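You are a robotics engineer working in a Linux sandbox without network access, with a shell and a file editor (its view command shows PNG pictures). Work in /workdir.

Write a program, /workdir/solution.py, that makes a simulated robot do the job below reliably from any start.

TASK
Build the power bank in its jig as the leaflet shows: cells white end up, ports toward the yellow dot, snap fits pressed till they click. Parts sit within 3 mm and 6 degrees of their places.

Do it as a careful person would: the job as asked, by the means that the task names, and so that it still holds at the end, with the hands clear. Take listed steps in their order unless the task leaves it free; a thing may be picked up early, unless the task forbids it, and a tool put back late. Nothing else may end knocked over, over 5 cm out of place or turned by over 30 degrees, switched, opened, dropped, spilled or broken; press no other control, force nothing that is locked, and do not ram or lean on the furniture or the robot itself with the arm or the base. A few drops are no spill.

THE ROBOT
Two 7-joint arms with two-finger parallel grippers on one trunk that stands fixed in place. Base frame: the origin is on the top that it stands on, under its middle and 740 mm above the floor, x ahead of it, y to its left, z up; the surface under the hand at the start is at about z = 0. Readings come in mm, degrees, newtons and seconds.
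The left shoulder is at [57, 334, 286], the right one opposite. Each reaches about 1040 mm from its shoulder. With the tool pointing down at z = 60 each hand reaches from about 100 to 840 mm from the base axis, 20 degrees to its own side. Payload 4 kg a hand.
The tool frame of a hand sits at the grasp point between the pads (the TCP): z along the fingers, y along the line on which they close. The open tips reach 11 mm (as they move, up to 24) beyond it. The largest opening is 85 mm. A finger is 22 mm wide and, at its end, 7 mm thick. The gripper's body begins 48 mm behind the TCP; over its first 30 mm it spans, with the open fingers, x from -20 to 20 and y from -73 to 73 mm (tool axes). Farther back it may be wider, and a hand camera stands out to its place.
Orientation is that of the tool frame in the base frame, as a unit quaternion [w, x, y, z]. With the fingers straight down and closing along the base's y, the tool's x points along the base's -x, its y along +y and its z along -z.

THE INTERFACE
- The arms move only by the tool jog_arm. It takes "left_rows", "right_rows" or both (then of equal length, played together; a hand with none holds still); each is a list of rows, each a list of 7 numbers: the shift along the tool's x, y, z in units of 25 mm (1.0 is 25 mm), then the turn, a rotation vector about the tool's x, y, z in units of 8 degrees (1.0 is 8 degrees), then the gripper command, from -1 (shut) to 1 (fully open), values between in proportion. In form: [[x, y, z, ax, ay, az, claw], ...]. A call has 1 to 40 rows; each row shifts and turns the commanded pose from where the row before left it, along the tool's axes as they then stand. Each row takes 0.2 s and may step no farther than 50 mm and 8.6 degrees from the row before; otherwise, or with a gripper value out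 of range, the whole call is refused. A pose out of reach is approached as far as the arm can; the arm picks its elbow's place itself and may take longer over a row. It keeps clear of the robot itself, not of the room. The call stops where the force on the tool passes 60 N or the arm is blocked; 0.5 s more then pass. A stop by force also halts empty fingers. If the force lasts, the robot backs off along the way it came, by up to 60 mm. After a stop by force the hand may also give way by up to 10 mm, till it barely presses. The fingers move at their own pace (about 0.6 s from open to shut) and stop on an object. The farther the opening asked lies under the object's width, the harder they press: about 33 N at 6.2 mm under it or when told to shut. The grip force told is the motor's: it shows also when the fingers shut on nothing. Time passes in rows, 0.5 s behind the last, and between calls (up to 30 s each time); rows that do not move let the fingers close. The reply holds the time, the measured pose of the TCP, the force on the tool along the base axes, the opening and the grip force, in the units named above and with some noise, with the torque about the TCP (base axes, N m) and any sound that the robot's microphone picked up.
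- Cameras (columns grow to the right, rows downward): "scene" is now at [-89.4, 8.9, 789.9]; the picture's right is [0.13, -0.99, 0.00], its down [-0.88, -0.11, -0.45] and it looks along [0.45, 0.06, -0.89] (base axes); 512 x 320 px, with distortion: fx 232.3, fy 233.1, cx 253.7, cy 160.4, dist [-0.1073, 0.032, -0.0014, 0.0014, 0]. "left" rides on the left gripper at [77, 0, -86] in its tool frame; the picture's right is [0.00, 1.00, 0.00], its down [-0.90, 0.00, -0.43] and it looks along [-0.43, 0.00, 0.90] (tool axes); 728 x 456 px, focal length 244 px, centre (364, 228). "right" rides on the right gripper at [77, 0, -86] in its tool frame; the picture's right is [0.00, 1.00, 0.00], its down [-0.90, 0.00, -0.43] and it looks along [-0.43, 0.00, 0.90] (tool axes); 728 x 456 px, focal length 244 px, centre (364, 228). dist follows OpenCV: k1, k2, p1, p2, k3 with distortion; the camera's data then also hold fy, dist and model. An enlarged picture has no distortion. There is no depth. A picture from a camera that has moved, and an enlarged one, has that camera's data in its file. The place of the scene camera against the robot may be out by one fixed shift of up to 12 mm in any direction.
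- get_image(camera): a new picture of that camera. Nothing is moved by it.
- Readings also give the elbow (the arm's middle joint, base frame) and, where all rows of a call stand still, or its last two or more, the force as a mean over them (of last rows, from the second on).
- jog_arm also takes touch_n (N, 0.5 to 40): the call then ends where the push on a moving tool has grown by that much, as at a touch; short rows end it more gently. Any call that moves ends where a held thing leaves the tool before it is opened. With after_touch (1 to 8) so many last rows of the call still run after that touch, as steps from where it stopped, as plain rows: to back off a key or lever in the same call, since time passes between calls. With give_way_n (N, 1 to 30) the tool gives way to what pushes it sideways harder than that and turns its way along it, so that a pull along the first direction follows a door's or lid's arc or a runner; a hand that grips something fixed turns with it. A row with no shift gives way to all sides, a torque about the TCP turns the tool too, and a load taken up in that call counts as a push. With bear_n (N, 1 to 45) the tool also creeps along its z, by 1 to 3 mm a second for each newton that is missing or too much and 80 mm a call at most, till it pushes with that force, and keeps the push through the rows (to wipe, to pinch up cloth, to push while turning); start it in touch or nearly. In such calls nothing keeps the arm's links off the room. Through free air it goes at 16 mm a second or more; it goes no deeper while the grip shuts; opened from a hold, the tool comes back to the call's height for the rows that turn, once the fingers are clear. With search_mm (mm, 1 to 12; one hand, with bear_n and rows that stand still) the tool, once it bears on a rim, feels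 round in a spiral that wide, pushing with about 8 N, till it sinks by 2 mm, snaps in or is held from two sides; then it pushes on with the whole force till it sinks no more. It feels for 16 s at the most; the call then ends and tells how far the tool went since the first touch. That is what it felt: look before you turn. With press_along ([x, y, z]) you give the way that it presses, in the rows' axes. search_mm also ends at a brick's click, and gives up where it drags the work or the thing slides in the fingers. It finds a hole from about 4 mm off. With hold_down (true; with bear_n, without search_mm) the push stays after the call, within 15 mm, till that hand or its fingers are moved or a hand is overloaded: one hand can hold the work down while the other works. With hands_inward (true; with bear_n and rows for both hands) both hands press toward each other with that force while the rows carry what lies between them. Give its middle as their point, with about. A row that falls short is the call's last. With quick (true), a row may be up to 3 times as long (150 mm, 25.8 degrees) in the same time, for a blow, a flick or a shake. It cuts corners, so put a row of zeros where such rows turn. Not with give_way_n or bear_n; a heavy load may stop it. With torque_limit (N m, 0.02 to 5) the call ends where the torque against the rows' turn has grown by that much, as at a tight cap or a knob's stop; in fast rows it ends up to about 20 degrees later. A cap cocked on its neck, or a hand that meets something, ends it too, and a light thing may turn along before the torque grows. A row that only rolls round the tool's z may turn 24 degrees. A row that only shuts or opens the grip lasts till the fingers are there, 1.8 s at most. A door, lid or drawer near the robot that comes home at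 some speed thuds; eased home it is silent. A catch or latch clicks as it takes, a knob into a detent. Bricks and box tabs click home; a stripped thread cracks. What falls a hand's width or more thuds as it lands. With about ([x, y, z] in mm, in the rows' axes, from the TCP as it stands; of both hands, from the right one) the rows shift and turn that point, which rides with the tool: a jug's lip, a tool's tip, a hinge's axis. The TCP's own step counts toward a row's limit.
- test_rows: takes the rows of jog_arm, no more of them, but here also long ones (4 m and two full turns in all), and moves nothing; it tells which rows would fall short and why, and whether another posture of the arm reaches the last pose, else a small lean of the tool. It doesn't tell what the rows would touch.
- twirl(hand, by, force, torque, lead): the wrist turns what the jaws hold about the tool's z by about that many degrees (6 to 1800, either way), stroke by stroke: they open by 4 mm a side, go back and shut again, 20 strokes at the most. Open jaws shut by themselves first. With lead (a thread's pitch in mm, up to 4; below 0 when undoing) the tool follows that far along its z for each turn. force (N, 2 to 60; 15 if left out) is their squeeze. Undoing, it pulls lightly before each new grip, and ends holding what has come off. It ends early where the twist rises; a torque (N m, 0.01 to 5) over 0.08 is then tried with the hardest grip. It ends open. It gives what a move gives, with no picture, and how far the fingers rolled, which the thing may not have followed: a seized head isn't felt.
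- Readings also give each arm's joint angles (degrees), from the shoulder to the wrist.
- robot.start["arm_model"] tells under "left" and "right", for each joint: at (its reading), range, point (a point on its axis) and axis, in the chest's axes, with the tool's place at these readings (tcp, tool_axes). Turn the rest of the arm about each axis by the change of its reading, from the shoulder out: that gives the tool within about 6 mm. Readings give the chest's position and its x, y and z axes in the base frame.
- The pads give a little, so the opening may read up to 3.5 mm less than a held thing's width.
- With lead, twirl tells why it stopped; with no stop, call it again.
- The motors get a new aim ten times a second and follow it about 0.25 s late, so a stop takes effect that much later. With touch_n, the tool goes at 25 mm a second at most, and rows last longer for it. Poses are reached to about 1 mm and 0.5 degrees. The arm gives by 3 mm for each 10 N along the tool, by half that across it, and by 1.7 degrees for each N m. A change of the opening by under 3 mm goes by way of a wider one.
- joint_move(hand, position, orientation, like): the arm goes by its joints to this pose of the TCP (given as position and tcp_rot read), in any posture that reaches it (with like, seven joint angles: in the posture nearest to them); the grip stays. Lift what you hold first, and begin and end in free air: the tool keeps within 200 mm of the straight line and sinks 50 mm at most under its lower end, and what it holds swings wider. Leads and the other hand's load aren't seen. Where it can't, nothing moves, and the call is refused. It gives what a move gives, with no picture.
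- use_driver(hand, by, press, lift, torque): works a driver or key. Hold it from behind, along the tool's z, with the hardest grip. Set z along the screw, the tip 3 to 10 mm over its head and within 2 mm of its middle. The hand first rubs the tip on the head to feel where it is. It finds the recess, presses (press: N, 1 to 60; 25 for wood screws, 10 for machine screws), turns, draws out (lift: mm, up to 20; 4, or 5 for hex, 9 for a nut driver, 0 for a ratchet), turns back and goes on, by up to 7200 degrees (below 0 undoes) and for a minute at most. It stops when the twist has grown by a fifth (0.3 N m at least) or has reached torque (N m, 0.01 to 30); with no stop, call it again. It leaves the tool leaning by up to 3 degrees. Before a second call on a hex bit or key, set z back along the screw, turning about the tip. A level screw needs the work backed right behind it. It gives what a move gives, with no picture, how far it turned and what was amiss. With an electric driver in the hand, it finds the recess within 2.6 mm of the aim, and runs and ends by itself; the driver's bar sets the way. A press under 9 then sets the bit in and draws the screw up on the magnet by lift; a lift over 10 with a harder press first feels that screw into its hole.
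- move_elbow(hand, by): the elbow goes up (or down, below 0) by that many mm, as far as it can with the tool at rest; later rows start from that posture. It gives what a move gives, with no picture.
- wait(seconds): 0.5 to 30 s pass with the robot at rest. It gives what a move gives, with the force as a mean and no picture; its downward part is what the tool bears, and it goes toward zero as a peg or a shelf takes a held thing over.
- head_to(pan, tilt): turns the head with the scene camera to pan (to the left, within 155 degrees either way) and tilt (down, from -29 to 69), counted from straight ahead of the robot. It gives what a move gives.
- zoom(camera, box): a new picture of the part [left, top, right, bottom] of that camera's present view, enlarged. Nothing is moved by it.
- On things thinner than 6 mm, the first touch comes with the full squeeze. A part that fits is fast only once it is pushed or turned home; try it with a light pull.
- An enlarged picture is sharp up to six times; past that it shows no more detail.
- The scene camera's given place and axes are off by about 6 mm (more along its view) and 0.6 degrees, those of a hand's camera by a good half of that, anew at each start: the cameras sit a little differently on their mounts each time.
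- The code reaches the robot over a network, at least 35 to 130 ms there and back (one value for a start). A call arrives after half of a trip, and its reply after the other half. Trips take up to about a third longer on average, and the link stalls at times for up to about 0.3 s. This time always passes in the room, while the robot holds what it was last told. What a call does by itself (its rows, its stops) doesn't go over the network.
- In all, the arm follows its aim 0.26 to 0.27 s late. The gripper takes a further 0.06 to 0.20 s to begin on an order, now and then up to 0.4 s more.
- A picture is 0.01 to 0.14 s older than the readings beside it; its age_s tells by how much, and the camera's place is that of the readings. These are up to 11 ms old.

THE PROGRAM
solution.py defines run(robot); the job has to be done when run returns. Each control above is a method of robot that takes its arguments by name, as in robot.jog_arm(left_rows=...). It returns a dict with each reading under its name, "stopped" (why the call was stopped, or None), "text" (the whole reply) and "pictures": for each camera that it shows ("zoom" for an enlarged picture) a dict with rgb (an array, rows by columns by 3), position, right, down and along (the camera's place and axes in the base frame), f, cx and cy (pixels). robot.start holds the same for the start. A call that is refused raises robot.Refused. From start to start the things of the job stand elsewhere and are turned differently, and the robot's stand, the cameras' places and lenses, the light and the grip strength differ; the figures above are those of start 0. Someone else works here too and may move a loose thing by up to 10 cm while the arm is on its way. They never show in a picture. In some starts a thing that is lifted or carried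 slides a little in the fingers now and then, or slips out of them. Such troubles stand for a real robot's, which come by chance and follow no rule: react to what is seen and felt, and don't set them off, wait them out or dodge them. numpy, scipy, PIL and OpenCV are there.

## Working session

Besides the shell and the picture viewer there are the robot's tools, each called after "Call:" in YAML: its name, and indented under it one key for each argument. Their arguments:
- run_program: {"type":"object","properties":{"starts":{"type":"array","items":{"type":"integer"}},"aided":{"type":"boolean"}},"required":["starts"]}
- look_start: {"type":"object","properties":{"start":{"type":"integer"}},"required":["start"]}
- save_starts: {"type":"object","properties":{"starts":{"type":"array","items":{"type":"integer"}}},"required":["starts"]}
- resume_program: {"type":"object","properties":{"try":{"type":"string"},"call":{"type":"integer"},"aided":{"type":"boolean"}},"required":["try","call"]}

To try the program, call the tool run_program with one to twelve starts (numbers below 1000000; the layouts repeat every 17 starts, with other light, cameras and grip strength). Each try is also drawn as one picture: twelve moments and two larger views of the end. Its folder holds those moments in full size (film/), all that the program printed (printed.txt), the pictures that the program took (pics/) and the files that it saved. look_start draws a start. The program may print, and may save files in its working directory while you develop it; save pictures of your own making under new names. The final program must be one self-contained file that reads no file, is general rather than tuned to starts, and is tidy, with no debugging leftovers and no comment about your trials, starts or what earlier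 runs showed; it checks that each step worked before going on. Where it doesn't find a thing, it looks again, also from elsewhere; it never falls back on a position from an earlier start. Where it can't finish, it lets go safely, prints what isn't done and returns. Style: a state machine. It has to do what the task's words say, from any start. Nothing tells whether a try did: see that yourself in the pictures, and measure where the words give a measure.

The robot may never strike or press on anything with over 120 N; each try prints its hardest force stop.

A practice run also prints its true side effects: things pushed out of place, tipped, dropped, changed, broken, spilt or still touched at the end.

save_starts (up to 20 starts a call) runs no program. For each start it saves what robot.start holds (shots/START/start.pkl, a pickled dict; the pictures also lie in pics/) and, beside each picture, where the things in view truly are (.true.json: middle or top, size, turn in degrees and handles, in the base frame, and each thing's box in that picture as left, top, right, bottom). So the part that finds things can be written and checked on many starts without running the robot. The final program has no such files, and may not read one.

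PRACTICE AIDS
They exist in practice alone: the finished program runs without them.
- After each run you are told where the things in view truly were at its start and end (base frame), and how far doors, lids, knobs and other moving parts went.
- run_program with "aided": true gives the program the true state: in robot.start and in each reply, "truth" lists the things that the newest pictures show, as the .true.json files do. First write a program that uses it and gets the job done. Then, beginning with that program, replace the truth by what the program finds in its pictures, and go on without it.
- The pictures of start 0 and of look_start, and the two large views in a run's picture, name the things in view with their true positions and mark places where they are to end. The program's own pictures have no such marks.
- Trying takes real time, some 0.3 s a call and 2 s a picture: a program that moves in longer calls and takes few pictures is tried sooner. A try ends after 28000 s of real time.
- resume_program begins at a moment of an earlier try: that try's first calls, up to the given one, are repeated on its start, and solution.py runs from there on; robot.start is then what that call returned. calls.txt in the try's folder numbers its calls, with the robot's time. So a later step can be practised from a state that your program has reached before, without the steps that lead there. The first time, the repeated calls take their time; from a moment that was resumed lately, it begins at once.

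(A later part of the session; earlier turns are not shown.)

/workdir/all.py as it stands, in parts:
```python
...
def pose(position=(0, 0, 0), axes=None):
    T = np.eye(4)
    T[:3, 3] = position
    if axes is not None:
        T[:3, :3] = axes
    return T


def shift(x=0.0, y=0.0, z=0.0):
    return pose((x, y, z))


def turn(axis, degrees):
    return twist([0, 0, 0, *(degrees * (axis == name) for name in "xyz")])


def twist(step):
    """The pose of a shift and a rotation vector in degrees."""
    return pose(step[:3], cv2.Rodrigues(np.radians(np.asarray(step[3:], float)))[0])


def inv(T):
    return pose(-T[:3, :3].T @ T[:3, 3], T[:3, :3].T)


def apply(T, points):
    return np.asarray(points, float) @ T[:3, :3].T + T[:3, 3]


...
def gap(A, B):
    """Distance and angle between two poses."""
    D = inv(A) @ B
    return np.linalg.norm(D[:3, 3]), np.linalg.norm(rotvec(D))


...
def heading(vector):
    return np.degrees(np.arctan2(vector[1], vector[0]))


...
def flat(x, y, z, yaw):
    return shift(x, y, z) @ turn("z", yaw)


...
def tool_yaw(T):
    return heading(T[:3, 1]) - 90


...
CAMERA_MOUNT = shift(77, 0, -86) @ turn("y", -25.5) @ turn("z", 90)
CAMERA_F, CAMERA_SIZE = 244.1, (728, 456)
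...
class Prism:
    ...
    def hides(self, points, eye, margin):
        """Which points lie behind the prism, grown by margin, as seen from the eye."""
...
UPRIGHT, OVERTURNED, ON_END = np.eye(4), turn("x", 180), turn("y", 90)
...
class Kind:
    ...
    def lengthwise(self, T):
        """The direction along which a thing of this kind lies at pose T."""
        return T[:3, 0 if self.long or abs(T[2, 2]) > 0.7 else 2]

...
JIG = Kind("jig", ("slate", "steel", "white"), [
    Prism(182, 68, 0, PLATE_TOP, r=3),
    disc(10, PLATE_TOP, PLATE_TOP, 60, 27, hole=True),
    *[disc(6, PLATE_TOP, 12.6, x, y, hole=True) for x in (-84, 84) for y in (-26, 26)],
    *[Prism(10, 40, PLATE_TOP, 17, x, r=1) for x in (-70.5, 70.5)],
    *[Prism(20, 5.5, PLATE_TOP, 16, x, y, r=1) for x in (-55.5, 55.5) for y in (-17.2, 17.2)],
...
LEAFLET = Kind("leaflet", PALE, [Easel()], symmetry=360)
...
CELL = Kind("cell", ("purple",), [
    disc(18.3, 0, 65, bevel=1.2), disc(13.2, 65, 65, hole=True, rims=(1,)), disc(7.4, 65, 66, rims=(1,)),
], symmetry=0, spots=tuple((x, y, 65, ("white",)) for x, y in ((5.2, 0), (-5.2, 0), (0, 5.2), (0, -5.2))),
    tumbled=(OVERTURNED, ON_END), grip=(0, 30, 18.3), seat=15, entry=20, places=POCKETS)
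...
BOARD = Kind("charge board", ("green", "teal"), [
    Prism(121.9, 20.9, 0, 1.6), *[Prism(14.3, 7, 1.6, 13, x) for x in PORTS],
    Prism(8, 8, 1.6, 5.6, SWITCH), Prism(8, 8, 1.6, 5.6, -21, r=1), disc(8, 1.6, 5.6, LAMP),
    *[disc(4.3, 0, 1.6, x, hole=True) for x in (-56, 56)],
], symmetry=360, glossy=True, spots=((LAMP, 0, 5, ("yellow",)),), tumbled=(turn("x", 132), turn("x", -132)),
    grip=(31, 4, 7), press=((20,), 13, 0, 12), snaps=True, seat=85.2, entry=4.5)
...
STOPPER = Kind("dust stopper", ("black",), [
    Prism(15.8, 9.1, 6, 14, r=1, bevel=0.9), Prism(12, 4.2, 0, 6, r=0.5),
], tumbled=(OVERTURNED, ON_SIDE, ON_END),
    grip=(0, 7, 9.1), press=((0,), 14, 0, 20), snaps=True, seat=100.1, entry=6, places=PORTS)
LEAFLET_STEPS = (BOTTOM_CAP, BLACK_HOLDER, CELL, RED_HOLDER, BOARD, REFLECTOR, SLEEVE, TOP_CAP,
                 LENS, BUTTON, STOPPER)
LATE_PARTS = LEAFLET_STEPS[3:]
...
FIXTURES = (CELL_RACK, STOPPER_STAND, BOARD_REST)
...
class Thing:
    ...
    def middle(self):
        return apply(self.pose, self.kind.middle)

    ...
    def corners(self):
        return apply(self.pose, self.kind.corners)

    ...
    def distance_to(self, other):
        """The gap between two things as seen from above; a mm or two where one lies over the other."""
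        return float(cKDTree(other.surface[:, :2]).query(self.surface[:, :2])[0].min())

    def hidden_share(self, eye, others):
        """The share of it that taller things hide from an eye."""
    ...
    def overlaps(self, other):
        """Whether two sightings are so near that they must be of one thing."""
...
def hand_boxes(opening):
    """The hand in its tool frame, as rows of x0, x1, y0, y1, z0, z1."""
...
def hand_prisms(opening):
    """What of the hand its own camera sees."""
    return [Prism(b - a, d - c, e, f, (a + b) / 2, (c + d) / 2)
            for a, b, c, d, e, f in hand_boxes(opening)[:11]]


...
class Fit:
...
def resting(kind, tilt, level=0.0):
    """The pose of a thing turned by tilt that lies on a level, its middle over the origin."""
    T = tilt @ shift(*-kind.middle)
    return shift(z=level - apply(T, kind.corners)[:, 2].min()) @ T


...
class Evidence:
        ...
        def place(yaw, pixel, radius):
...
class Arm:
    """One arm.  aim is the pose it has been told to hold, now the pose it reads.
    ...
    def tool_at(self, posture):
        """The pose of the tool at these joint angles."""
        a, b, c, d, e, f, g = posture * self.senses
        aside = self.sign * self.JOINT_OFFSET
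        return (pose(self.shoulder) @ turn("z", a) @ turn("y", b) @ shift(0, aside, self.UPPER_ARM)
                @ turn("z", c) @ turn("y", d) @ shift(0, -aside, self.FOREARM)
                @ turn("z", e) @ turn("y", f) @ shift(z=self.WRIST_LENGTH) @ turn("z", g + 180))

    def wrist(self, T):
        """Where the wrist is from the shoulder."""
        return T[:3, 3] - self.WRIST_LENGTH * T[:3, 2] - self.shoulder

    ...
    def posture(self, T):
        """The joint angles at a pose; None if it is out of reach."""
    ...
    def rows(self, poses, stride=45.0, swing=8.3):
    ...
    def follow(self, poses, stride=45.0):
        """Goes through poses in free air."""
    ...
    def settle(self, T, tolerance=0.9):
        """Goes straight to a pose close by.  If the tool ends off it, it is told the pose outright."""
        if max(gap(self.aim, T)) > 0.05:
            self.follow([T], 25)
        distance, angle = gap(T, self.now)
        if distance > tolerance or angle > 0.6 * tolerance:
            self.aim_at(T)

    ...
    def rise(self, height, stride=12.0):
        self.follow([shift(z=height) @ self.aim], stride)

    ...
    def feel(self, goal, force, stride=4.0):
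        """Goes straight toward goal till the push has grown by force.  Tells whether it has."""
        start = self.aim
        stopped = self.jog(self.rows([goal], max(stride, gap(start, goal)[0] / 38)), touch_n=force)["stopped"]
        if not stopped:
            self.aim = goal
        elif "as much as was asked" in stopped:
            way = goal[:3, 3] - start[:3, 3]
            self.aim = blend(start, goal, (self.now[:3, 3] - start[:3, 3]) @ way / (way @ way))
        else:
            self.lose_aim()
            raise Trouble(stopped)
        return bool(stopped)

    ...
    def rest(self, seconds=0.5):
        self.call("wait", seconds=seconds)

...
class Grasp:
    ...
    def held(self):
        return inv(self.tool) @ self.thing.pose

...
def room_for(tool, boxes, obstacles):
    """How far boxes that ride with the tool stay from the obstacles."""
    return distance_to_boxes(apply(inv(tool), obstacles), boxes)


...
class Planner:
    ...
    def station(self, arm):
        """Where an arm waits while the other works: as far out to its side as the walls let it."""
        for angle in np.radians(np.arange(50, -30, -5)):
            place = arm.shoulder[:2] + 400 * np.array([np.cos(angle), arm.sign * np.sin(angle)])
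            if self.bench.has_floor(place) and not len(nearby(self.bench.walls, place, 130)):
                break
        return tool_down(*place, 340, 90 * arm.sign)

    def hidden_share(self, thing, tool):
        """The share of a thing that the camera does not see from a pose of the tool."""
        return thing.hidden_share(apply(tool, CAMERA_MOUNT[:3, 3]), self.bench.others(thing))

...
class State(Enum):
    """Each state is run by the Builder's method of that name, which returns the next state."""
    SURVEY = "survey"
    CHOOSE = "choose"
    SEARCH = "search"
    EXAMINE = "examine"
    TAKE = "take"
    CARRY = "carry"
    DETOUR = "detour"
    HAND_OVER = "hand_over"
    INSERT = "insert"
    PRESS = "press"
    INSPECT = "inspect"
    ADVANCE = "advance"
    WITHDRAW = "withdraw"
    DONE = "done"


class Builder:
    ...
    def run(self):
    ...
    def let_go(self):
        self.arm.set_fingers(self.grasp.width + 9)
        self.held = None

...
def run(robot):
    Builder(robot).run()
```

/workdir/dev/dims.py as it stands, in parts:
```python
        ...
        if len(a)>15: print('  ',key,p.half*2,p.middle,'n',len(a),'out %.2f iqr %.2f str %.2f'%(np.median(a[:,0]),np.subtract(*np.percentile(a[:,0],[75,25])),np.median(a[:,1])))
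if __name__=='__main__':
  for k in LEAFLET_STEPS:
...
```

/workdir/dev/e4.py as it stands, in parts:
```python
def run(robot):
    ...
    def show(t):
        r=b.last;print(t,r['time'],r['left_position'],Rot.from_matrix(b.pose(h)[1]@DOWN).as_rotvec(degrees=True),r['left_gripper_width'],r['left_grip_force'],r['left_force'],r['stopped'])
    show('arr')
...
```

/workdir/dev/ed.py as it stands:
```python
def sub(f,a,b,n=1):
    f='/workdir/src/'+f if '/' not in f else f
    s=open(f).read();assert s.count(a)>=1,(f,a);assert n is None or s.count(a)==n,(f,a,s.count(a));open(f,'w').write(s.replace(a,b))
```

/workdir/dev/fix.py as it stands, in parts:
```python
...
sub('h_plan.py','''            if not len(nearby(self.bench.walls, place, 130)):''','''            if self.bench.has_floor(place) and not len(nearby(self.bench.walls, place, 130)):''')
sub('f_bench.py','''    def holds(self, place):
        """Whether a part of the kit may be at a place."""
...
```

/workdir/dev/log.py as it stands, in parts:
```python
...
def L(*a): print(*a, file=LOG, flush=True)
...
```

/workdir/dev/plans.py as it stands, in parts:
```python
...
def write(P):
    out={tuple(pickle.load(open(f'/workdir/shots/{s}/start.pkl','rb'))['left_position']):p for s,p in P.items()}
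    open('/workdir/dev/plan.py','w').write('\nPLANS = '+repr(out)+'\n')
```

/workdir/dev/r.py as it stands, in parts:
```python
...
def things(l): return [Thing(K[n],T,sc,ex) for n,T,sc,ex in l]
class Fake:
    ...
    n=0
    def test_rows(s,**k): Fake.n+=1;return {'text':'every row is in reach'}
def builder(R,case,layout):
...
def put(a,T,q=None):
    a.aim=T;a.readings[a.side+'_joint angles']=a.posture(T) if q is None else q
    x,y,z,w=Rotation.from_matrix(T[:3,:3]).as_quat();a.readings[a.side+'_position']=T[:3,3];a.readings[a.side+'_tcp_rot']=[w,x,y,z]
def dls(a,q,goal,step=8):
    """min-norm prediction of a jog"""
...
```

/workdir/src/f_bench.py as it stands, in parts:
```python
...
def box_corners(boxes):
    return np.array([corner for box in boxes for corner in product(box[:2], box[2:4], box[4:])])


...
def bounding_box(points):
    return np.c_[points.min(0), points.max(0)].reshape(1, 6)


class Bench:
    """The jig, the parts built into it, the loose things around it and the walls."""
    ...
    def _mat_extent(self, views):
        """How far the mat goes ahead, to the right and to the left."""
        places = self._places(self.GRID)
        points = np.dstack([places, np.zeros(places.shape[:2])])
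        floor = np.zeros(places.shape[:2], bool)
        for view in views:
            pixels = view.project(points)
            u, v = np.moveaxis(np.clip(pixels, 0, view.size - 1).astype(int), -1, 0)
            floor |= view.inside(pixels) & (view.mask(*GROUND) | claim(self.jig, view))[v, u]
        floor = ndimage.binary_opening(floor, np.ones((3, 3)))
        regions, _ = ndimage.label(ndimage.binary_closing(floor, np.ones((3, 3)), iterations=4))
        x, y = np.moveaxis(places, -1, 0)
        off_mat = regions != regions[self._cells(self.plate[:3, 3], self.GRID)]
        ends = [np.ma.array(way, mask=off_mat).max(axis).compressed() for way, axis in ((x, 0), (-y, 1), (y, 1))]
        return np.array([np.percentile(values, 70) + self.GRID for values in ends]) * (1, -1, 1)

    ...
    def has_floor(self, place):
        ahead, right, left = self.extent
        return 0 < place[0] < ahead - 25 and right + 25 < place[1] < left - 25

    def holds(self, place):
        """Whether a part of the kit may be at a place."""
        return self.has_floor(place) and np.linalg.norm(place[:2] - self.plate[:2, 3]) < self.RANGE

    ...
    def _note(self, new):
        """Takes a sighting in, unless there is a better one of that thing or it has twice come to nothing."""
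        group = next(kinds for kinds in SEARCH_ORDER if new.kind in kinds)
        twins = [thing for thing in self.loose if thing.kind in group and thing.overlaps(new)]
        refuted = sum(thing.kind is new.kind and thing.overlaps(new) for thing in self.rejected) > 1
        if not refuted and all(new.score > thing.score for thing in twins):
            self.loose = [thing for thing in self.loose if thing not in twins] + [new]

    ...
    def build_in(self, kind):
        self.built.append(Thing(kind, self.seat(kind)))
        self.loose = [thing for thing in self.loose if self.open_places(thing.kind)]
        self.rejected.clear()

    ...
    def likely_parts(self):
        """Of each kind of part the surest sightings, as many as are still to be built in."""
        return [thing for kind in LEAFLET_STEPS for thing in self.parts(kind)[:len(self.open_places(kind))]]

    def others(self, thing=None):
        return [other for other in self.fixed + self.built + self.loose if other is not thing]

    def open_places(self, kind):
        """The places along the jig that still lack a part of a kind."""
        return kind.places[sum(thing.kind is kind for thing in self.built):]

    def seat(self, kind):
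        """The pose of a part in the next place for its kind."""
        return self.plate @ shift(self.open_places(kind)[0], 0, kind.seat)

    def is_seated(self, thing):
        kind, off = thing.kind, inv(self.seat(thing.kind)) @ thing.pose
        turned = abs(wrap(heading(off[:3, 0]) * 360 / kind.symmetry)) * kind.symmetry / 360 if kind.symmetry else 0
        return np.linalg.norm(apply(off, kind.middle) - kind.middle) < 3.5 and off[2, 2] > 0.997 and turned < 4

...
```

```bash
cd /workdir/dev; cat > x0.py <<'E'
from ed import sub
sub('f_bench.py','np.percentile(values, 70) + self.GRID for','np.percentile(values, 70) for')
sub('f_bench.py','return 0 < place[0] < ahead - 25 and right + 25 < place[1] < left - 25','return 0 < place[0] < ahead - 15 and right + 15 < place[1] < left - 15')
E
python3 x0.py
cat > dry.py <<'E'
"""offline dry run: fake robot and perception, real planner and state machine"""
import os
os.environ['OMP_NUM_THREADS']=os.environ['OPENBLAS_NUM_THREADS']='1'
import dv as G
from r import *
import time,traceback
cv2.setNumThreads(1)
LAY=pickle.load(open('lay.pkl','rb'));START=pickle.load(open('/workdir/shots/0/start.pkl','rb'))
LIM=np.array([175,126,175,145,175,117,175])
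def th(t): return '%s %s yaw %.0f tilt %.0f' % (t.kind.name, t.middle.round(), heading(t.kind.lengthwise(t.pose)), np.degrees(np.arccos(np.clip(t.pose[2, 2], -1, 1))))
def links(a,q):
    A,B,C,D=(q*a.senses)[:4];E=a.shoulder+apply(turn('z',A)@turn('y',B),[0,a.sign*11.8,421]);T=a.tool_at(q);W=a.wrist(T)+a.shoulder
    return np.r_[np.linspace(a.shoulder,E,12)[3:],np.linspace(E,W,10),np.linspace(W,apply(T,[0,0,-100]),6)]
class FV:
    def __init__(s,arm,points,margin):
        s.tool=arm.now;s.cam=s.tool@CAMERA_MOUNT;s.eye=s.cam[:3,3];s.n=0
        l=apply(inv(s.cam),points);d=np.maximum(l[:,2:],30);p=l[:,:2]/d*CAMERA_F+np.divide(CAMERA_SIZE,2);pad=margin/d*CAMERA_F
        lo,hi=(p-pad).min(0),(p+pad).max(0);half=np.clip(max((hi-lo)/CAMERA_SIZE),1/6,1)*np.divide(CAMERA_SIZE,2);m=np.clip((lo+hi)/2,half,CAMERA_SIZE-half);s.lo,s.hi=m-half,m+half;s.hand=hand_prisms(arm.width)
    def sees(s,t):
        l=apply(inv(s.cam),t.corners)
        if l[:,2].min()<20: return False
        p=l[:,:2]/l[:,2:]*CAMERA_F+np.divide(CAMERA_SIZE,2);ok=np.all((p>s.lo)&(p<s.hi),1)
        for h in s.hand: ok&=~h.hides(apply(inv(s.tool),t.corners),CAMERA_MOUNT[:3,3],0)
        return ok.mean()>.5 and t.hidden_share(s.eye,[o for o in W.all() if o is not t])<.6
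class World:
    class Refused(Exception): pass
    def all(s): return s.fixed+s.built+s.loose
    def note(s,*a):
        s.log.append('%5.0f '%s.t+' '.join(map(str,a)))
    def event(s,k,*a):
        if k not in s.events or s.verbose: s.note('!!',k,*a)
        s.events.add(k)
    def reply(s,stopped=None,heard=None):
        r={'time':s.t,'stopped':stopped,'heard':heard,'text':'every row is in reach'}
        for a in s.arms:
            T=s.T[a];x,y,z,w=Rotation.from_matrix(T[:3,:3]).as_quat();q=s.q[a]
            r.update({a.side+'_position':T[:3,3].copy(),a.side+'_tcp_rot':[w,x,y,z],a.side+'_joint angles':q.copy(),a.side+'_gripper_width':s.w[a],a.side+'_elbow':links(a,q)[9]})
        return r
    def load(s,a): return next((t for t,h in s.held.items() if a in h),None)
    def check(s,a,T,q,kind):
        t=s.load(a);b=next(x for x in s.arms if x is not a)
        if t: t.pose=T@s.held[t][a]
        hand=hand_boxes(s.w[a]);P=T[:3,3]
        for o in s.all():
            if o is t or o in s.held or (o.kind is not LEAFLET and np.linalg.norm(o.middle[:2]-P[:2])>450): continue
            if room_for(T,hand,o.surface)<.3 and s.state not in('insert','press') and not (s.state in('take','detour') and (o is s.b.grasp.thing or o.overlaps(s.b.grasp.thing) and o.kind is s.b.grasp.thing.kind or o is s.last)): s.event('hand-'+('part' if o in s.loose else o.kind.name[:7]),kind,s.state,a.side,P.round(),th(o))
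            if t and s.state not in('insert',) and kind=='joint' and room_for(t.pose,bounding_box(t.kind.corners),o.surface)<.3: s.event('load-hit',s.state,P.round(),th(o))
        pts=apply(T,box_corners(hand));L=links(a,q);ah,ri,le=s.extent
        if pts[:,2].min()<-.5: s.event('hand-mat',kind,s.state,P.round())
        if pts[:,0].max()>ah or pts[:,1].min()<ri or L[:,0].max()>ah-45 or L[:,1].min()<ri+45: s.event('wall',kind,s.state,a.side,P.round())
        if cKDTree(L).query(s.fixed[1].surface)[0].min()<50: s.event('link-leaflet',kind,s.state,P.round())
        if L[:,2].min()<110 and any(cKDTree(L).query(o.surface)[0].min()<50 for o in s.built+s.loose if o not in s.held) or L[:,2].min()<48: s.event('link-low',kind,s.state,P.round())
        d=np.linalg.norm(L[:,:2]-(-15,0),axis=1).min()
        if d<100: s.event('pole',kind,s.state,a.side,P.round(),round(d))
        d=cKDTree(np.r_[L,pts]).query(links(b,s.q[b]))[0].min()
        if d<95 and s.state!='hand_over': s.event('arms',kind,s.state,a.side,P.round(),round(d))
        if (abs(q)>LIM).any(): s.event('limit',kind,s.state,a.side,q.round())
    def joint_move(s,hand,position,orientation,like):
        a=s.arm[hand];w,x,y,z=orientation;T=pose(position,Rotation.from_quat([x,y,z,w]).as_matrix());q=s.q[a];p=np.array(like)
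        if gap(a.tool_at(p),T)[0]>1: p=dls(a,p,T)
        for qq in np.linspace(q,p,int(abs(p-q).max()/5)+2)[1:]: s.check(a,a.tool_at(qq),qq,'joint')
        s.t+=.6+abs(p-q).max()/20;s.q[a],s.T[a]=p,T;s.check(a,T,p,'joint');return s.reply()
    def jog_arm(s,left_rows=None,right_rows=None,touch_n=None,**k):
        a=s.arms[left_rows is None];rows=left_rows or right_rows;T,q=s.T[a],s.q[a];stopped=None
        s.fingers(a,(rows[0][6]+1)*42.5);t=s.load(a)
        for r in rows:
            N=T@twist(np.array(r[:6])*([25]*3+[8]*3));s.t+=.2
            if touch_n and t and apply(N@s.held[t][a],t.kind.corners)[:,2].min()<-.5: stopped='as much as was asked';break
            T=N
            if gap(a.tool_at(q),T)[0]>12 or r is rows[-1]: q=dls(a,q,T,25);s.check(a,T,q,'jog')
        s.T[a],s.q[a]=T,q;s.t+=.6
        if t: t.pose=T@s.held[t][a]
        return s.reply(stopped)
    def fingers(s,a,opening):
        t=s.load(a);T=s.T[a]
        if t and opening>s.w[a]+1:
            del s.held[t][a];s.w[a]=opening;s.last=t
            if not s.held[t]:
                del s.held[t]
                if s.state!='insert': s.land(t)
        elif not t:
            if opening<1 and s.state in('take','hand_over'):
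                for o in s.loose:
                    p=apply(inv(T),o.surface);p=p[(abs(p[:,0])<11)&(p[:,2]<24)&(p[:,2]>-14)&(abs(p[:,1])<s.w[a]/2)]
                    if len(p):
                        w=s.b.grasp.width if s.state=='take' else o.kind.size[1]
                        s.held.setdefault(o,{})[a]=inv(T)@o.pose;s.w[a]=w-.3;return
            s.w[a]=opening
    def land(s,t):
        if t.level>3: s.event('let fall',th(t))
        best=max((UPRIGHT,*t.kind.tumbled,*[inv(x) for x in t.kind.tumbled]),key=lambda R:R[2,:3]@t.pose[2,:3])
        if not t.kind.symmetry and abs(t.pose[2,2])<.5: up=t.pose[2,:3]*(1,1,0);up/=np.linalg.norm(up)
        else: up=best[2,:3]
        R=pose(axes=Rotation.align_vectors([0,0,1],t.pose[:3,:3]@up)[0].as_matrix())@pose(axes=t.pose[:3,:3]);t.pose=shift(*t.middle[:2])@resting(t.kind,R)
        s.note('lies',th(t))
    def test_rows(s,**k): return {'text':'every row is in reach'}
    def wait(s,seconds): s.t+=seconds;return s.reply()
    def move_elbow(s,hand,by):
        a=s.arm[hand];p=a.posture(s.T[a]);s.t+=2
        if p is not None: s.q[a]=p
        return s.reply()
def noisy(t,d,score,ex=False):
    m=shift(*t.middle);return Thing(t.kind,m@flat(*W.rng.normal(0,d,2),0,W.rng.normal(0,d))@inv(m)@t.pose,score,ex)
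def twin(t,r=16): return min((o for o in W.loose if o.kind is t.kind and np.linalg.norm(o.middle-t.middle)<r),key=lambda o:np.linalg.norm(o.middle-t.middle),default=None)
def look(arm,points=None,margin=10.,box=None): arm.rest();return FV(arm,points,margin)
Arm.look=look
def update(B,v):
    for t in list(B.loose):
        if not twin(t) and v.sees(t): B.loose.remove(t)
    for t in W.loose:
        if t not in W.held and t.kind in LEAFLET_STEPS and B.open_places(t.kind) and B.holds(t.middle) and v.sees(t) and not any(o.kind is t.kind and o.overlaps(t) for o in B.loose): B._note(noisy(t,1.,.85))
Bench.update=update
def fmeasure(t,views,others,fallen=False):
    o=twin(t)
    if o and not any(v.sees(o) for v in views) and CURB[0]==t: W.event('blind',th(t))
    return noisy(o,.3,.85,True) if o else Thing(t.kind,t.pose,.2,True)
CURB=[None]
G.measure=fmeasure;G.bare_share=lambda t,v:0. if twin(t) else 1.;G.shows_seated=lambda *a:True
G.measure_held=lambda kind,held,v:Fit(W.held[W.load(W.b.arm)][W.b.arm],.9,100)
def insert(b):
    arm,kind=b.arm,b.kind;tool=b.seat@inv(b.held);t=W.load(arm);arm.settle(shift(z=max(arm.aim[2,3]-tool[2,3],0))@tool);arm.follow([tool],12);b.let_go();arm.rise(kind.size[2]+10 if kind is not CELL else 70)
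    if not b.bench.is_seated(t): W.event('not seated',th(t))
    W.loose.remove(t);W.built.append(t);return State.ADVANCE
Builder.insert=insert
def wrapstate(name):
    old=getattr(Builder,name)
    def new(b):
        W.state=name;W.count[name]=W.count.get(name,0)+1;c=time.process_time();r=old(b);g=b.grasp
        W.note(name,'->',r.name,'cpu %.1f'%(time.process_time()-c),(g.arm.side,th(g.thing),'yaw %.0f lean %.0f w %.0f det %d cost %.0f'%(tool_yaw(g.tool),np.degrees(np.arcsin(g.tool[2,0])),g.width,g.detours,g.cost)) if name=='choose' and r in(State.EXAMINE,State.TAKE) else '')
        return r
    setattr(Builder,name,new)
for st in State:
    if st is not State.DONE: wrapstate(st.value)
G.print=lambda *a:W.note('PRINT',*a)
def free_pose(kind,tilt,centre,spread_,gapmin,others,B,rng,yaw=None):
    for n in range(400):
        r=spread_*np.sqrt(rng.uniform())*(1+n/100);ang=rng.uniform(0,6.28);p=centre[:2]+r*np.array([np.cos(ang),np.sin(ang)])
        t=Thing(kind,flat(*p,0,rng.uniform(0,360) if yaw is None else yaw)@resting(kind,tilt))
        if not B.holds(t.middle) or t.corners[:,0].min()<10 or t.corners[:,0].max()>B.extent[0]-40: continue
        l=others[1]
        if abs(apply(inv(l.pose),t.corners)[:,1]).min()<215 and apply(inv(l.pose),t.corners)[:,0].max()>-gapmin: continue
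        if all(t.distance_to(o)>gapmin for o in others if np.linalg.norm(o.middle[:2]-p)<330): return t
def scenario(seed,mode,verbose=False):
    """mode: moved / fallen / full"""
    global W
    rng=np.random.default_rng(seed);W=World();W.rng=rng;W.verbose=verbose;W.t=0;W.log=[];W.events=set();W.held={};W.count={};W.last=None;W.start=START;W.state=''
    dump,extent,n=LAY[seed%17];ts=things(dump);jig=ts[0];W.extent=jig.middle[[0,1,1]]+(365,-666,660)
    B=Bench.__new__(Bench);G.find_leaflet=lambda *a:ts[1];Bench._mat_extent=lambda *a:W.extent+rng.uniform(-15,5,3)*(1,-1,1);B.__init__(jig,[])
    b=W.b=Builder(W);b.bench=B;b.planner=Planner(B,b.arms);W.arms=b.arms;W.arm={a.side:a for a in b.arms};W.fixed=list(B.fixed)
    B.loose=[t for t in ts[5:]];keep=B.likely_parts()+[t for t in B.loose if t.kind in FIXTURES];W.loose=[]
    for t in sorted(keep,key=lambda t:t.kind not in FIXTURES):
        if t.kind in FIXTURES or t.score>.7 and all(t.distance_to(o)>3 for o in W.fixed+W.loose if o.kind not in FIXTURES): W.loose.append(Thing(t.kind,t.pose))
    for kind in LEAFLET_STEPS:
        while sum(t.kind is kind for t in W.loose)<len(kind.places): W.loose.append(free_pose(kind,UPRIGHT,jig.middle+(-60,-150,0),200,15,W.fixed+W.loose,B,rng))
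    for k,t in enumerate(W.loose):
        if t.kind in (BOARD,CELL,STOPPER) and any(o.kind in FIXTURES and t.distance_to(o)<3 for o in W.loose): t.pose=shift(z={BOARD:12,CELL:4,STOPPER:4}[t.kind]-t.level)@t.pose
    B.loose=[];k=0 if mode=='full' else int(rng.choice([0,1,2,4,7,8,9,10,11,12,13,14,15,16] if isinstance(mode,str) else mode[1]))
    mode=mode if isinstance(mode,str) else mode[0]
    if mode=='fallen' and k==11: k=15
    for kind in b.steps[:k]:
        W.loose.remove(next(t for t in W.loose if t.kind is kind));B.build_in(kind)
    b.steps=b.steps[k:];W.built=list(B.built);kind=b.kind
    for t in list(W.loose):     # what the first steps would have cleared away from the stack
        if k>1 and t.kind in LEAFLET_STEPS and (t.distance_to(jig)<3 or t.kind in LATE_PARTS and t.distance_to(B.finished)<55):
            W.loose.remove(t);W.loose.append(free_pose(t.kind,UPRIGHT,jig.middle+(-150,0,0),200,30,W.all()+[Thing(JIG,jig.pose@shift(0,y)) for y in(-40,40)],B,rng))
    B.loose=[noisy(t,1.2,.9) for t in W.loose];W.T,W.q,W.w={},{},{}
    for a in b.arms: T=b.planner.station(a);W.T[a],W.q[a],W.w[a]=T,a.posture(T),30.;a.aim=T;a.opening=30.
    b.arms[0].readings.update(W.reply());b.arm=b.arms[0];t=None
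    if mode!='full':
        old=[t for t in W.loose if t.kind is kind][-1];W.loose.remove(old);seen=next(o for o in B.loose if o.kind is kind and o.overlaps(old))
        if mode=='moved': t=free_pose(kind,UPRIGHT,old.middle,100,6,W.all(),B,rng)
        else:
            tilts=(UPRIGHT,)+kind.tumbled if kind.long else kind.tumbled+(ON_END,);u=rng.uniform()
            t=free_pose(kind,tilts[rng.integers(len(tilts))],u*old.middle+(1-u)*jig.middle,70,2,W.all(),B,rng);B.fallen.add(kind)
        W.loose.append(t);B.loose.remove(seen)
        for o in [o for o in W.loose if o.kind is kind and o is not t]:    # the others of its kind are built in first
            W.loose.remove(o);B.loose=[x for x in B.loose if x.kind is not kind];B.build_in(kind);W.built=list(B.built);b.steps.pop(0)
        B.loose.append(noisy(t,1.2,.8));b.steps=b.steps[:1];W.what=th(t);W.note('layout',seed%17,'jig',jig.middle.round(),W.what,'near',[(o.kind.name,round(t.distance_to(o))) for o in W.all() if o is not t and t.distance_to(o)<25])
    else: W.what='full'
    b.STATES_PER_STEP=b.budget=45;Builder.survey=lambda b:State.CHOOSE;c=time.process_time()
    try: b.run()
    except Exception: W.note(traceback.format_exc());W.events.add('CRASH')
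    W.ok=not b.steps;W.cpu=time.process_time()-c
    return W
if __name__=='__main__':
    mode=sys.argv[1] if ':' not in sys.argv[1] else (sys.argv[1].split(':')[0],eval(sys.argv[1].split(':')[1]));seeds=eval(sys.argv[2])
    for seed in [seeds] if isinstance(seeds,int) else seeds:
        w=scenario(seed,mode,isinstance(seeds,int));tr=[l for l in w.log if 'PRINT' in l and 'built' not in l]
        sys.stdout.write('%d %s %s t=%.0f cpu=%.0f ex %d det %d ho %d se %d tr %d %s\n'%(seed,'ok' if w.ok else 'FAIL',w.what,w.t,w.cpu,*[w.count.get(k,0) for k in('examine','detour','hand_over','search')],len(tr),sorted(w.events) or ''));sys.stdout.flush()
        if isinstance(seeds,int): sys.stdout.write('\n'.join(w.log)+'\n')
E
timeout 280 python3 dry.py moved "range(12)" & timeout 280 python3 dry.py fallen "range(100,108)"; wait
```

```text
0 ok black cell holder [142. 101.  12.] yaw -87 tilt 0 t=33 cpu=7 ex 1 det 0 ho 0 se 0 tr 0 
1 ok cell [236. 128.  33.] yaw 3 tilt 0 t=32 cpu=5 ex 1 det 0 ho 0 se 0 tr 0 
2 ok sleeve [ 380. -172.   46.] yaw -160 tilt 0 t=36 cpu=4 ex 1 det 0 ho 0 se 0 tr 0 
3 ok sleeve [141.  65.  46.] yaw -54 tilt 0 t=41 cpu=4 ex 1 det 0 ho 0 se 0 tr 0 
100 ok button [ 493. -150.    6.] yaw 35 tilt 90 t=99 cpu=23 ex 3 det 2 ho 0 se 0 tr 0 ['hand-mat']
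4 ok dust stopper [ 453. -249.    7.] yaw -172 tilt 0 t=33 cpu=4 ex 1 det 0 ho 0 se 0 tr 0 
5 ok cell [ 412. -123.   33.] yaw -55 tilt 0 t=31 cpu=8 ex 1 det 0 ho 0 se 0 tr 0 
6 ok charge board [ 434. -488.    6.] yaw -133 tilt 0 t=46 cpu=4 ex 1 det 0 ho 0 se 0 tr 0 
7 ok torch lens [ 365. -305.    4.] yaw 96 tilt 0 t=30 cpu=4 ex 1 det 0 ho 0 se 0 tr 0 
101 ok bottom cap [241. 263.   7.] yaw -112 tilt 0 t=68 cpu=22 ex 2 det 1 ho 0 se 0 tr 0 
8 ok dust stopper [233. -31.   7.] yaw 162 tilt 0 t=38 cpu=5 ex 1 det 0 ho 0 se 0 tr 0 
9 ok top cap [123. 122.   5.] yaw -78 tilt 0 t=43 cpu=4 ex 1 det 0 ho 0 se 0 tr 0 
10 ok torch reflector [ 160. -324.    6.] yaw 134 tilt 0 t=28 cpu=5 ex 1 det 0 ho 0 se 0 tr 0 
11 ok sleeve [ 451. -350.   46.] yaw 114 tilt 0 t=45 cpu=4 ex 1 det 0 ho 0 se 0 tr 0 
102 ok dust stopper [ 293. -251.    7.] yaw 28 tilt 180 t=115 cpu=49 ex 3 det 2 ho 0 se 0 tr 0 
103 ok cell [ 481. -141.   33.] yaw -165 tilt 180 t=196 cpu=49 ex 6 det 5 ho 0 se 0 tr 0 
104 ok dust stopper [ 386. -184.    5.] yaw -175 tilt 90 t=90 cpu=17 ex 3 det 1 ho 0 se 0 tr 0 ['pole']
105 ok red cell holder [314. 432.   9.] yaw 67 tilt 159 t=103 cpu=10 ex 2 det 1 ho 1 se 0 tr 0 
106 ok top cap [447. -82.   5.] yaw 107 tilt 0 t=27 cpu=4 ex 1 det 0 ho 0 se 0 tr 0 
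107 ok torch reflector [319. -36.   6.] yaw -6 tilt 180 t=109 cpu=26 ex 3 det 2 ho 0 se 0 tr 0 ['arms', 'hand-mat', 'pole']
```

```bash
cd /workdir; wc -l src/*; cat src/a_head.py src/g_arm.py
```

```text
   101 src/a_head.py
   142 src/b_view.py
   308 src/c_models.py
   142 src/d_fit.py
   335 src/e_find.py
   213 src/f_bench.py
   285 src/g_arm.py
   296 src/h_plan.py
   497 src/i_build.py
  2319 total
"""Builds the power bank in its jig, step by step as the leaflet shows.

Lengths are in mm, angles in degrees, forces in N.  A pose is a 4 x 4 matrix.
"""
import re
from dataclasses import dataclass, replace
from enum import Enum
from functools import cached_property
from heapq import heappop, heappush
from itertools import count, islice, product
from operator import attrgetter, itemgetter

import cv2
import numpy as np
from scipy import ndimage
from scipy.optimize import least_squares
from scipy.spatial import cKDTree
from scipy.spatial.transform import Rotation


# ------------------------------------------------------------------ geometry

def pose(position=(0, 0, 0), axes=None):
    T = np.eye(4)
    T[:3, 3] = position
    if axes is not None:
        T[:3, :3] = axes
    return T


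def shift(x=0.0, y=0.0, z=0.0):
    return pose((x, y, z))


def turn(axis, degrees):
    return twist([0, 0, 0, *(degrees * (axis == name) for name in "xyz")])


def twist(step):
    """The pose of a shift and a rotation vector in degrees."""
    return pose(step[:3], cv2.Rodrigues(np.radians(np.asarray(step[3:], float)))[0])


def inv(T):
    return pose(-T[:3, :3].T @ T[:3, 3], T[:3, :3].T)


def apply(T, points):
    return np.asarray(points, float) @ T[:3, :3].T + T[:3, 3]


def rotvec(T):
    return Rotation.from_matrix(T[:3, :3]).as_rotvec(degrees=True)


def gap(A, B):
    """Distance and angle between two poses."""
    D = inv(A) @ B
    return np.linalg.norm(D[:3, 3]), np.linalg.norm(rotvec(D))


def blend(A, B, t):
    D = inv(A) @ B
    return A @ twist(t * np.r_[D[:3, 3], rotvec(D)])


def spread(T, steps, frame):
    """T moved by each of many twists, given in frame."""
    steps = np.asarray(steps, float)
    moves = np.tile(np.eye(4), (len(steps), 1, 1))
    moves[:, :3, 3] = steps[:, :3]
    moves[:, :3, :3] = Rotation.from_rotvec(steps[:, 3:], degrees=True).as_matrix()
    return frame @ moves @ (inv(frame) @ T)


def around(span, step):
    """Values from -span to span, zero first."""
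    return sorted(np.arange(-span, span + step / 2, step), key=abs)


def heading(vector):
    return np.degrees(np.arctan2(vector[1], vector[0]))


def wrap(degrees):
    return (degrees + 180) % 360 - 180


def flat(x, y, z, yaw):
    return shift(x, y, z) @ turn("z", yaw)


def tool_down(x, y, z, yaw):
    """The tool pointing down, its camera looking toward the heading yaw."""
    return flat(x, y, z, yaw) @ turn("y", 180)


def tool_yaw(T):
    return heading(T[:3, 1]) - 90


# ------------------------------------------------------------------ the arms

class Trouble(Exception):
    """A step did not go as planned."""


@dataclass
class Way:
    """Straight up to the first of the poses, along them by the joints, and straight down to the goal."""
    poses: list
    goal: np.ndarray
    then: tuple                # poses that must be in reach from the goal


def corner_angle(a, b, opposite):
    """The angle between the sides a and b of a triangle."""
    return np.degrees(np.arccos(np.clip((a * a + b * b - opposite * opposite) / (2 * a * b), -1, 1)))


class Arm:
    """One arm.  aim is the pose it has been told to hold, now the pose it reads.

    Its elbow is kept straight over the line from shoulder to wrist, and so clear of the walls.
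    Its wrist is kept bent, always the same way, so that a small move of the tool is a small one of the joints.
    """
    INNER_REACH, OUTER_REACH = 262.0, 722.0
    UPPER_ARM, FOREARM, WRIST_LENGTH, JOINT_OFFSET = 421.0, 314.0, 309.0, 11.8
    WRIST_RANGES = (-150, 14, -167), (150, 112, 167)

    def __init__(self, robot, side, readings, sounds):
        self.robot, self.side, self.readings, self.sounds = robot, side, readings, sounds
        self.sign = 1 if side == "left" else -1
        self.senses = np.array([-self.sign, 1, self.sign, 1, self.sign, 1, self.sign])
        self.shoulder = np.array(readings["chest position"]) + (60, 330 * self.sign, 0)
        self.aim = self.now
        self.opening = min(85.0, self.width)
        self.mount_error = np.zeros(6)
        self.mat_hue = None

    def reading(self, name):
        return np.array(self.readings[f"{self.side}_{name}"], float)

    @property
    def now(self):
        w, x, y, z = self.reading("tcp_rot")
        return pose(self.reading("position"), Rotation.from_quat([x, y, z, w]).as_matrix())

    @property
    def width(self):
        return float(self.reading("gripper_width"))

    @property
    def joints(self):
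        return self.reading("joint angles")

    def call(self, control, **arguments):
        try:
            reply = getattr(self.robot, control)(**arguments)
        except self.robot.Refused as refusal:
            raise Trouble(f"{control} was refused: {refusal}") from None
        if "left_position" in reply:
            self.readings.update(reply)
        self.sounds += re.findall("snap|pop", str(reply.get("heard")))
        return reply

    # Where the arm can go

    def tool_at(self, posture):
        """The pose of the tool at these joint angles."""
        a, b, c, d, e, f, g = posture * self.senses
        aside = self.sign * self.JOINT_OFFSET
        return (pose(self.shoulder) @ turn("z", a) @ turn("y", b) @ shift(0, aside, self.UPPER_ARM)
                @ turn("z", c) @ turn("y", d) @ shift(0, -aside, self.FOREARM)
                @ turn("z", e) @ turn("y", f) @ shift(z=self.WRIST_LENGTH) @ turn("z", g + 180))

    def wrist(self, T):
        """Where the wrist is from the shoulder."""
        return T[:3, 3] - self.WRIST_LENGTH * T[:3, 2] - self.shoulder

    def folding(self, wrist):
        """How far the upper arm leans and the elbow bends to put the wrist at a place."""
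        reach = np.linalg.norm(wrist)
        lean = np.degrees(np.arccos(wrist[2] / reach)) - corner_angle(self.UPPER_ARM, reach, self.FOREARM)
        return np.array([lean, 180 - corner_angle(self.UPPER_ARM, self.FOREARM, reach)])

    def posture(self, T):
        """The joint angles at a pose; None if it is out of reach."""
        wrist = self.wrist(T)
        if not self.INNER_REACH <= np.linalg.norm(wrist) <= self.OUTER_REACH:
            return None
        swing, (lean, bend) = heading(wrist), self.folding(wrist)
        if lean < -20 or lean + bend > 184:      # the elbow would stand out behind the shoulder or past the wrist
            return None
        hand = turn("y", -lean - bend) @ turn("z", -swing) @ T
        roll, pitch = heading(hand[:3, 2]), np.degrees(np.arccos(np.clip(hand[2, 2], -1, 1)))
        spin = heading((turn("y", -pitch) @ turn("z", -roll) @ hand)[:3, 0])
        angles = wrap(self.senses * (swing, lean, 0, bend, roll, pitch, spin + 180))
        return angles if np.array_equal(np.clip(angles[4:], *self.WRIST_RANGES), angles[4:]) else None

    def reaches(self, *poses):
        """Whether the arm can go through these poses without unwinding a joint."""
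        last = self.posture(poses[0])
        for T in poses[1:]:
            angles = None if last is None else self.posture(T)
            last = None if angles is None or max(abs(angles - last)) > 70 else angles
        return last is not None

    def strain(self, T):
        """How awkward a pose is."""
        angles = self.posture(T)
        if angles is None:
            return np.inf
        across = max(-self.sign * T[1, 3] - 60, 0)
        return 0.1 * (abs(np.linalg.norm(self.wrist(T)) - 490) + abs(angles[4]) + abs(angles[6] - 20)) + 0.25 * across

    def course(self, first, last, pull):
        """The poses on a move by the joints from one posture to another, drawn in toward the shoulder midway."""
        count = int(max(gap(self.tool_at(first), self.tool_at(last))[0] / 25, max(abs(last - first)) / 7)) + 3
        poses = []
        for angles, share in zip(np.linspace(first, last, count), abs(np.sin(np.linspace(0, np.pi, count))) ** 0.7):
            wrist = self.wrist(self.tool_at(angles))
            radius = np.linalg.norm(wrist[:2])
            kept = max(1 - pull * share / radius, min((self.INNER_REACH + 25) / radius, 1))
            lean, bend = self.folding(wrist * (kept, kept, 1)) - self.folding(wrist)
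            poses.append(self.tool_at(angles + (0, lean, 0, bend, 0, -(lean + bend) * np.cos(np.radians(angles[4])), 0)))
        return poses

    def legs(self, poses, first):
        """The few of these poses between which moves by the joints keep to them all, from a posture on; or None."""
        last = self.posture(poses[-1])
        if first is None or last is None:
            return None
        wanted = poses if len(poses) > 2 else [poses[0], blend(*poses, 0.5), poses[1]]
        between = np.linspace(first, last, len(wanted))
        strays = []
        for T, actual in zip(wanted[1:-1], map(self.tool_at, between[1:-1])):
            x, y, z = actual[:3, 3] - T[:3, 3]
            strays.append(max(np.hypot(x, y), -1.5 * z, z / 4, 2 * gap(T, actual)[1]))
        if max(strays) < (6 if len(poses) > 2 else 12):
            return poses[-1:]
        if len(poses) == 2:
            return None
        k = 1 + np.argmax(strays)
        before, after = self.legs(poses[:k + 1], first), self.legs(poses[k:], self.posture(poses[k]))
        return before and after and before + after

    def rows(self, poses, stride=45.0, swing=8.3):
        rows, last = [], self.aim
        for goal in poses:
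            distance, angle = gap(last, goal)
            count = int(max(distance / stride, angle / swing)) + 1
            for T in [blend(last, goal, (k + 1) / count) for k in range(count)]:
                step = inv(last) @ T
                rows.append([*(step[:3, 3] / 25).tolist(), *(rotvec(step) / 8).tolist(), self.claw])
                last = T
        return rows

    def can_follow(self, poses):
        """Asks the robot whether it reaches all of these poses in turn."""
        rows = self.rows(poses, stride=400, swing=60)
        return "every row is in reach" in self.call("test_rows", **{f"{self.side}_rows": rows})["text"]

    # Moving

    @property
    def claw(self):
        return float(np.clip(self.opening / 42.5 - 1, -1, 1))

    def jog(self, rows, **options):
        return self.call("jog_arm", **{f"{self.side}_rows": rows}, **options)

    def follow(self, poses, stride=45.0):
        """Goes through poses in free air."""
        rows = self.rows(poses, stride)
        for k in range(0, len(rows), 40):
            stopped = self.jog(rows[k:k + 40])["stopped"]
            if stopped:
                self.lose_aim()
                raise Trouble(stopped)
        self.aim = poses[-1]
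        distance, angle = gap(self.aim, self.now)
        if distance > 10 or angle > 3.5:
            self.lose_aim()
            raise Trouble(f"the {self.side} arm fell short by {distance:.0f} mm and {angle:.0f} degrees")

    def lose_aim(self):
        self.aim = self.now

    def settle(self, T, tolerance=0.9):
        """Goes straight to a pose close by.  If the tool ends off it, it is told the pose outright."""
        if max(gap(self.aim, T)) > 0.05:
            self.follow([T], 25)
        distance, angle = gap(T, self.now)
        if distance > tolerance or angle > 0.6 * tolerance:
            self.aim_at(T)

    def aim_at(self, T, posture=None):
        """Goes by the joints to a pose told outright, where rows tell only steps from the pose told before."""
        x, y, z, w = Rotation.from_matrix(T[:3, :3]).as_quat()
        like = self.joints if posture is None else posture
        stopped = self.call("joint_move", hand=self.side, position=T[:3, 3].tolist(), orientation=[w, x, y, z],
                            like=like.tolist())["stopped"]
        if stopped:
            self.lose_aim()
            raise Trouble(stopped)
        self.aim = T

    def go(self, way):
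        if gap(self.aim, way.poses[0])[0] > 1 or abs(self.width - self.opening) > 2:
            self.follow(way.poses[:1])
        for T in self.legs(way.poses, self.joints) or way.poses[not self.reaches(way.poses[0]):]:
            self.aim_at(T, self.posture(T))
        if way.then and not self.can_follow([way.goal, *way.then]):
            raise Trouble(f"the {self.side} arm cannot go on from here")
        self.settle(way.goal, 2.5)
        self.raise_elbow()

    def fly(self, goal):
        """A move high over everything, for as long as the bench is not known."""
        if self.reaches(goal):
            self.raise_elbow()
            self.aim_at(goal, self.posture(goal))

    def raise_elbow(self):
        """Brings the elbow back over the line from shoulder to wrist if it has swung out."""
        out = self.wrist(self.now)
        if abs(np.cross(out, self.reading("elbow") - self.shoulder)[2]) > 90 * np.linalg.norm(out[:2]):
            self.call("move_elbow", hand=self.side, by=300)

    def rise(self, height, stride=12.0):
        self.follow([shift(z=height) @ self.aim], stride)

    def lift(self, height):
        """Rises unless something holds the hand back.  Tells whether it came free."""
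        return not self.feel(shift(z=height) @ self.aim, 8, 5)

    def feel(self, goal, force, stride=4.0):
        """Goes straight toward goal till the push has grown by force.  Tells whether it has."""
        start = self.aim
        stopped = self.jog(self.rows([goal], max(stride, gap(start, goal)[0] / 38)), touch_n=force)["stopped"]
        if not stopped:
            self.aim = goal
        elif "as much as was asked" in stopped:
            way = goal[:3, 3] - start[:3, 3]
            self.aim = blend(start, goal, (self.now[:3, 3] - start[:3, 3]) @ way / (way @ way))
        else:
            self.lose_aim()
            raise Trouble(stopped)
        return bool(stopped)

    def bear(self, force, seconds=1.4, lift=0.0, **options):
        """Pushes along the tool, giving way sideways unless told otherwise, and eases off.  Tells the height reached."""
        self.jog([[0] * 6 + [self.claw]] * min(int(seconds / 0.2), 40), bear_n=force, **options or {"give_way_n": 1})
        reached = self.now
        self.aim_at(shift(z=lift) @ reached)
        return reached[2, 3]

    def set_fingers(self, opening):
        self.opening = opening
        self.jog([[0] * 6 + [self.claw]] * 2)

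    def rest(self, seconds=0.5):
        self.call("wait", seconds=seconds)

    # Looking

    def look(self, points=None, margin=10.0, box=None):
        """An enlarged picture that holds these points with a margin, or else that box."""
        self.rest()
        if box is None:
            local = apply(inv(self.now @ CAMERA_MOUNT @ twist(self.mount_error)), points)
            depth = np.maximum(local[:, 2:], 30)
            pixels = local[:, :2] / depth * CAMERA_F + np.divide(CAMERA_SIZE, 2)
            pad = margin / depth * CAMERA_F
            low, high = (pixels - pad).min(0), (pixels + pad).max(0)
            half = np.clip(max((high - low) / CAMERA_SIZE), 1 / 6, 1) * np.divide(CAMERA_SIZE, 2)
            middle = np.clip((low + high) / 2, half, CAMERA_SIZE - half)
            box = [*(middle - half), *(middle + half)]
        picture = self.call("zoom", camera=self.side, box=[float(v) for v in box])["pictures"]["zoom"]
        return self.view_of(picture)

    def view_of(self, picture):
        return View(picture, self.reading("position"), self.width, self.mount_error, self.mat_hue)
```

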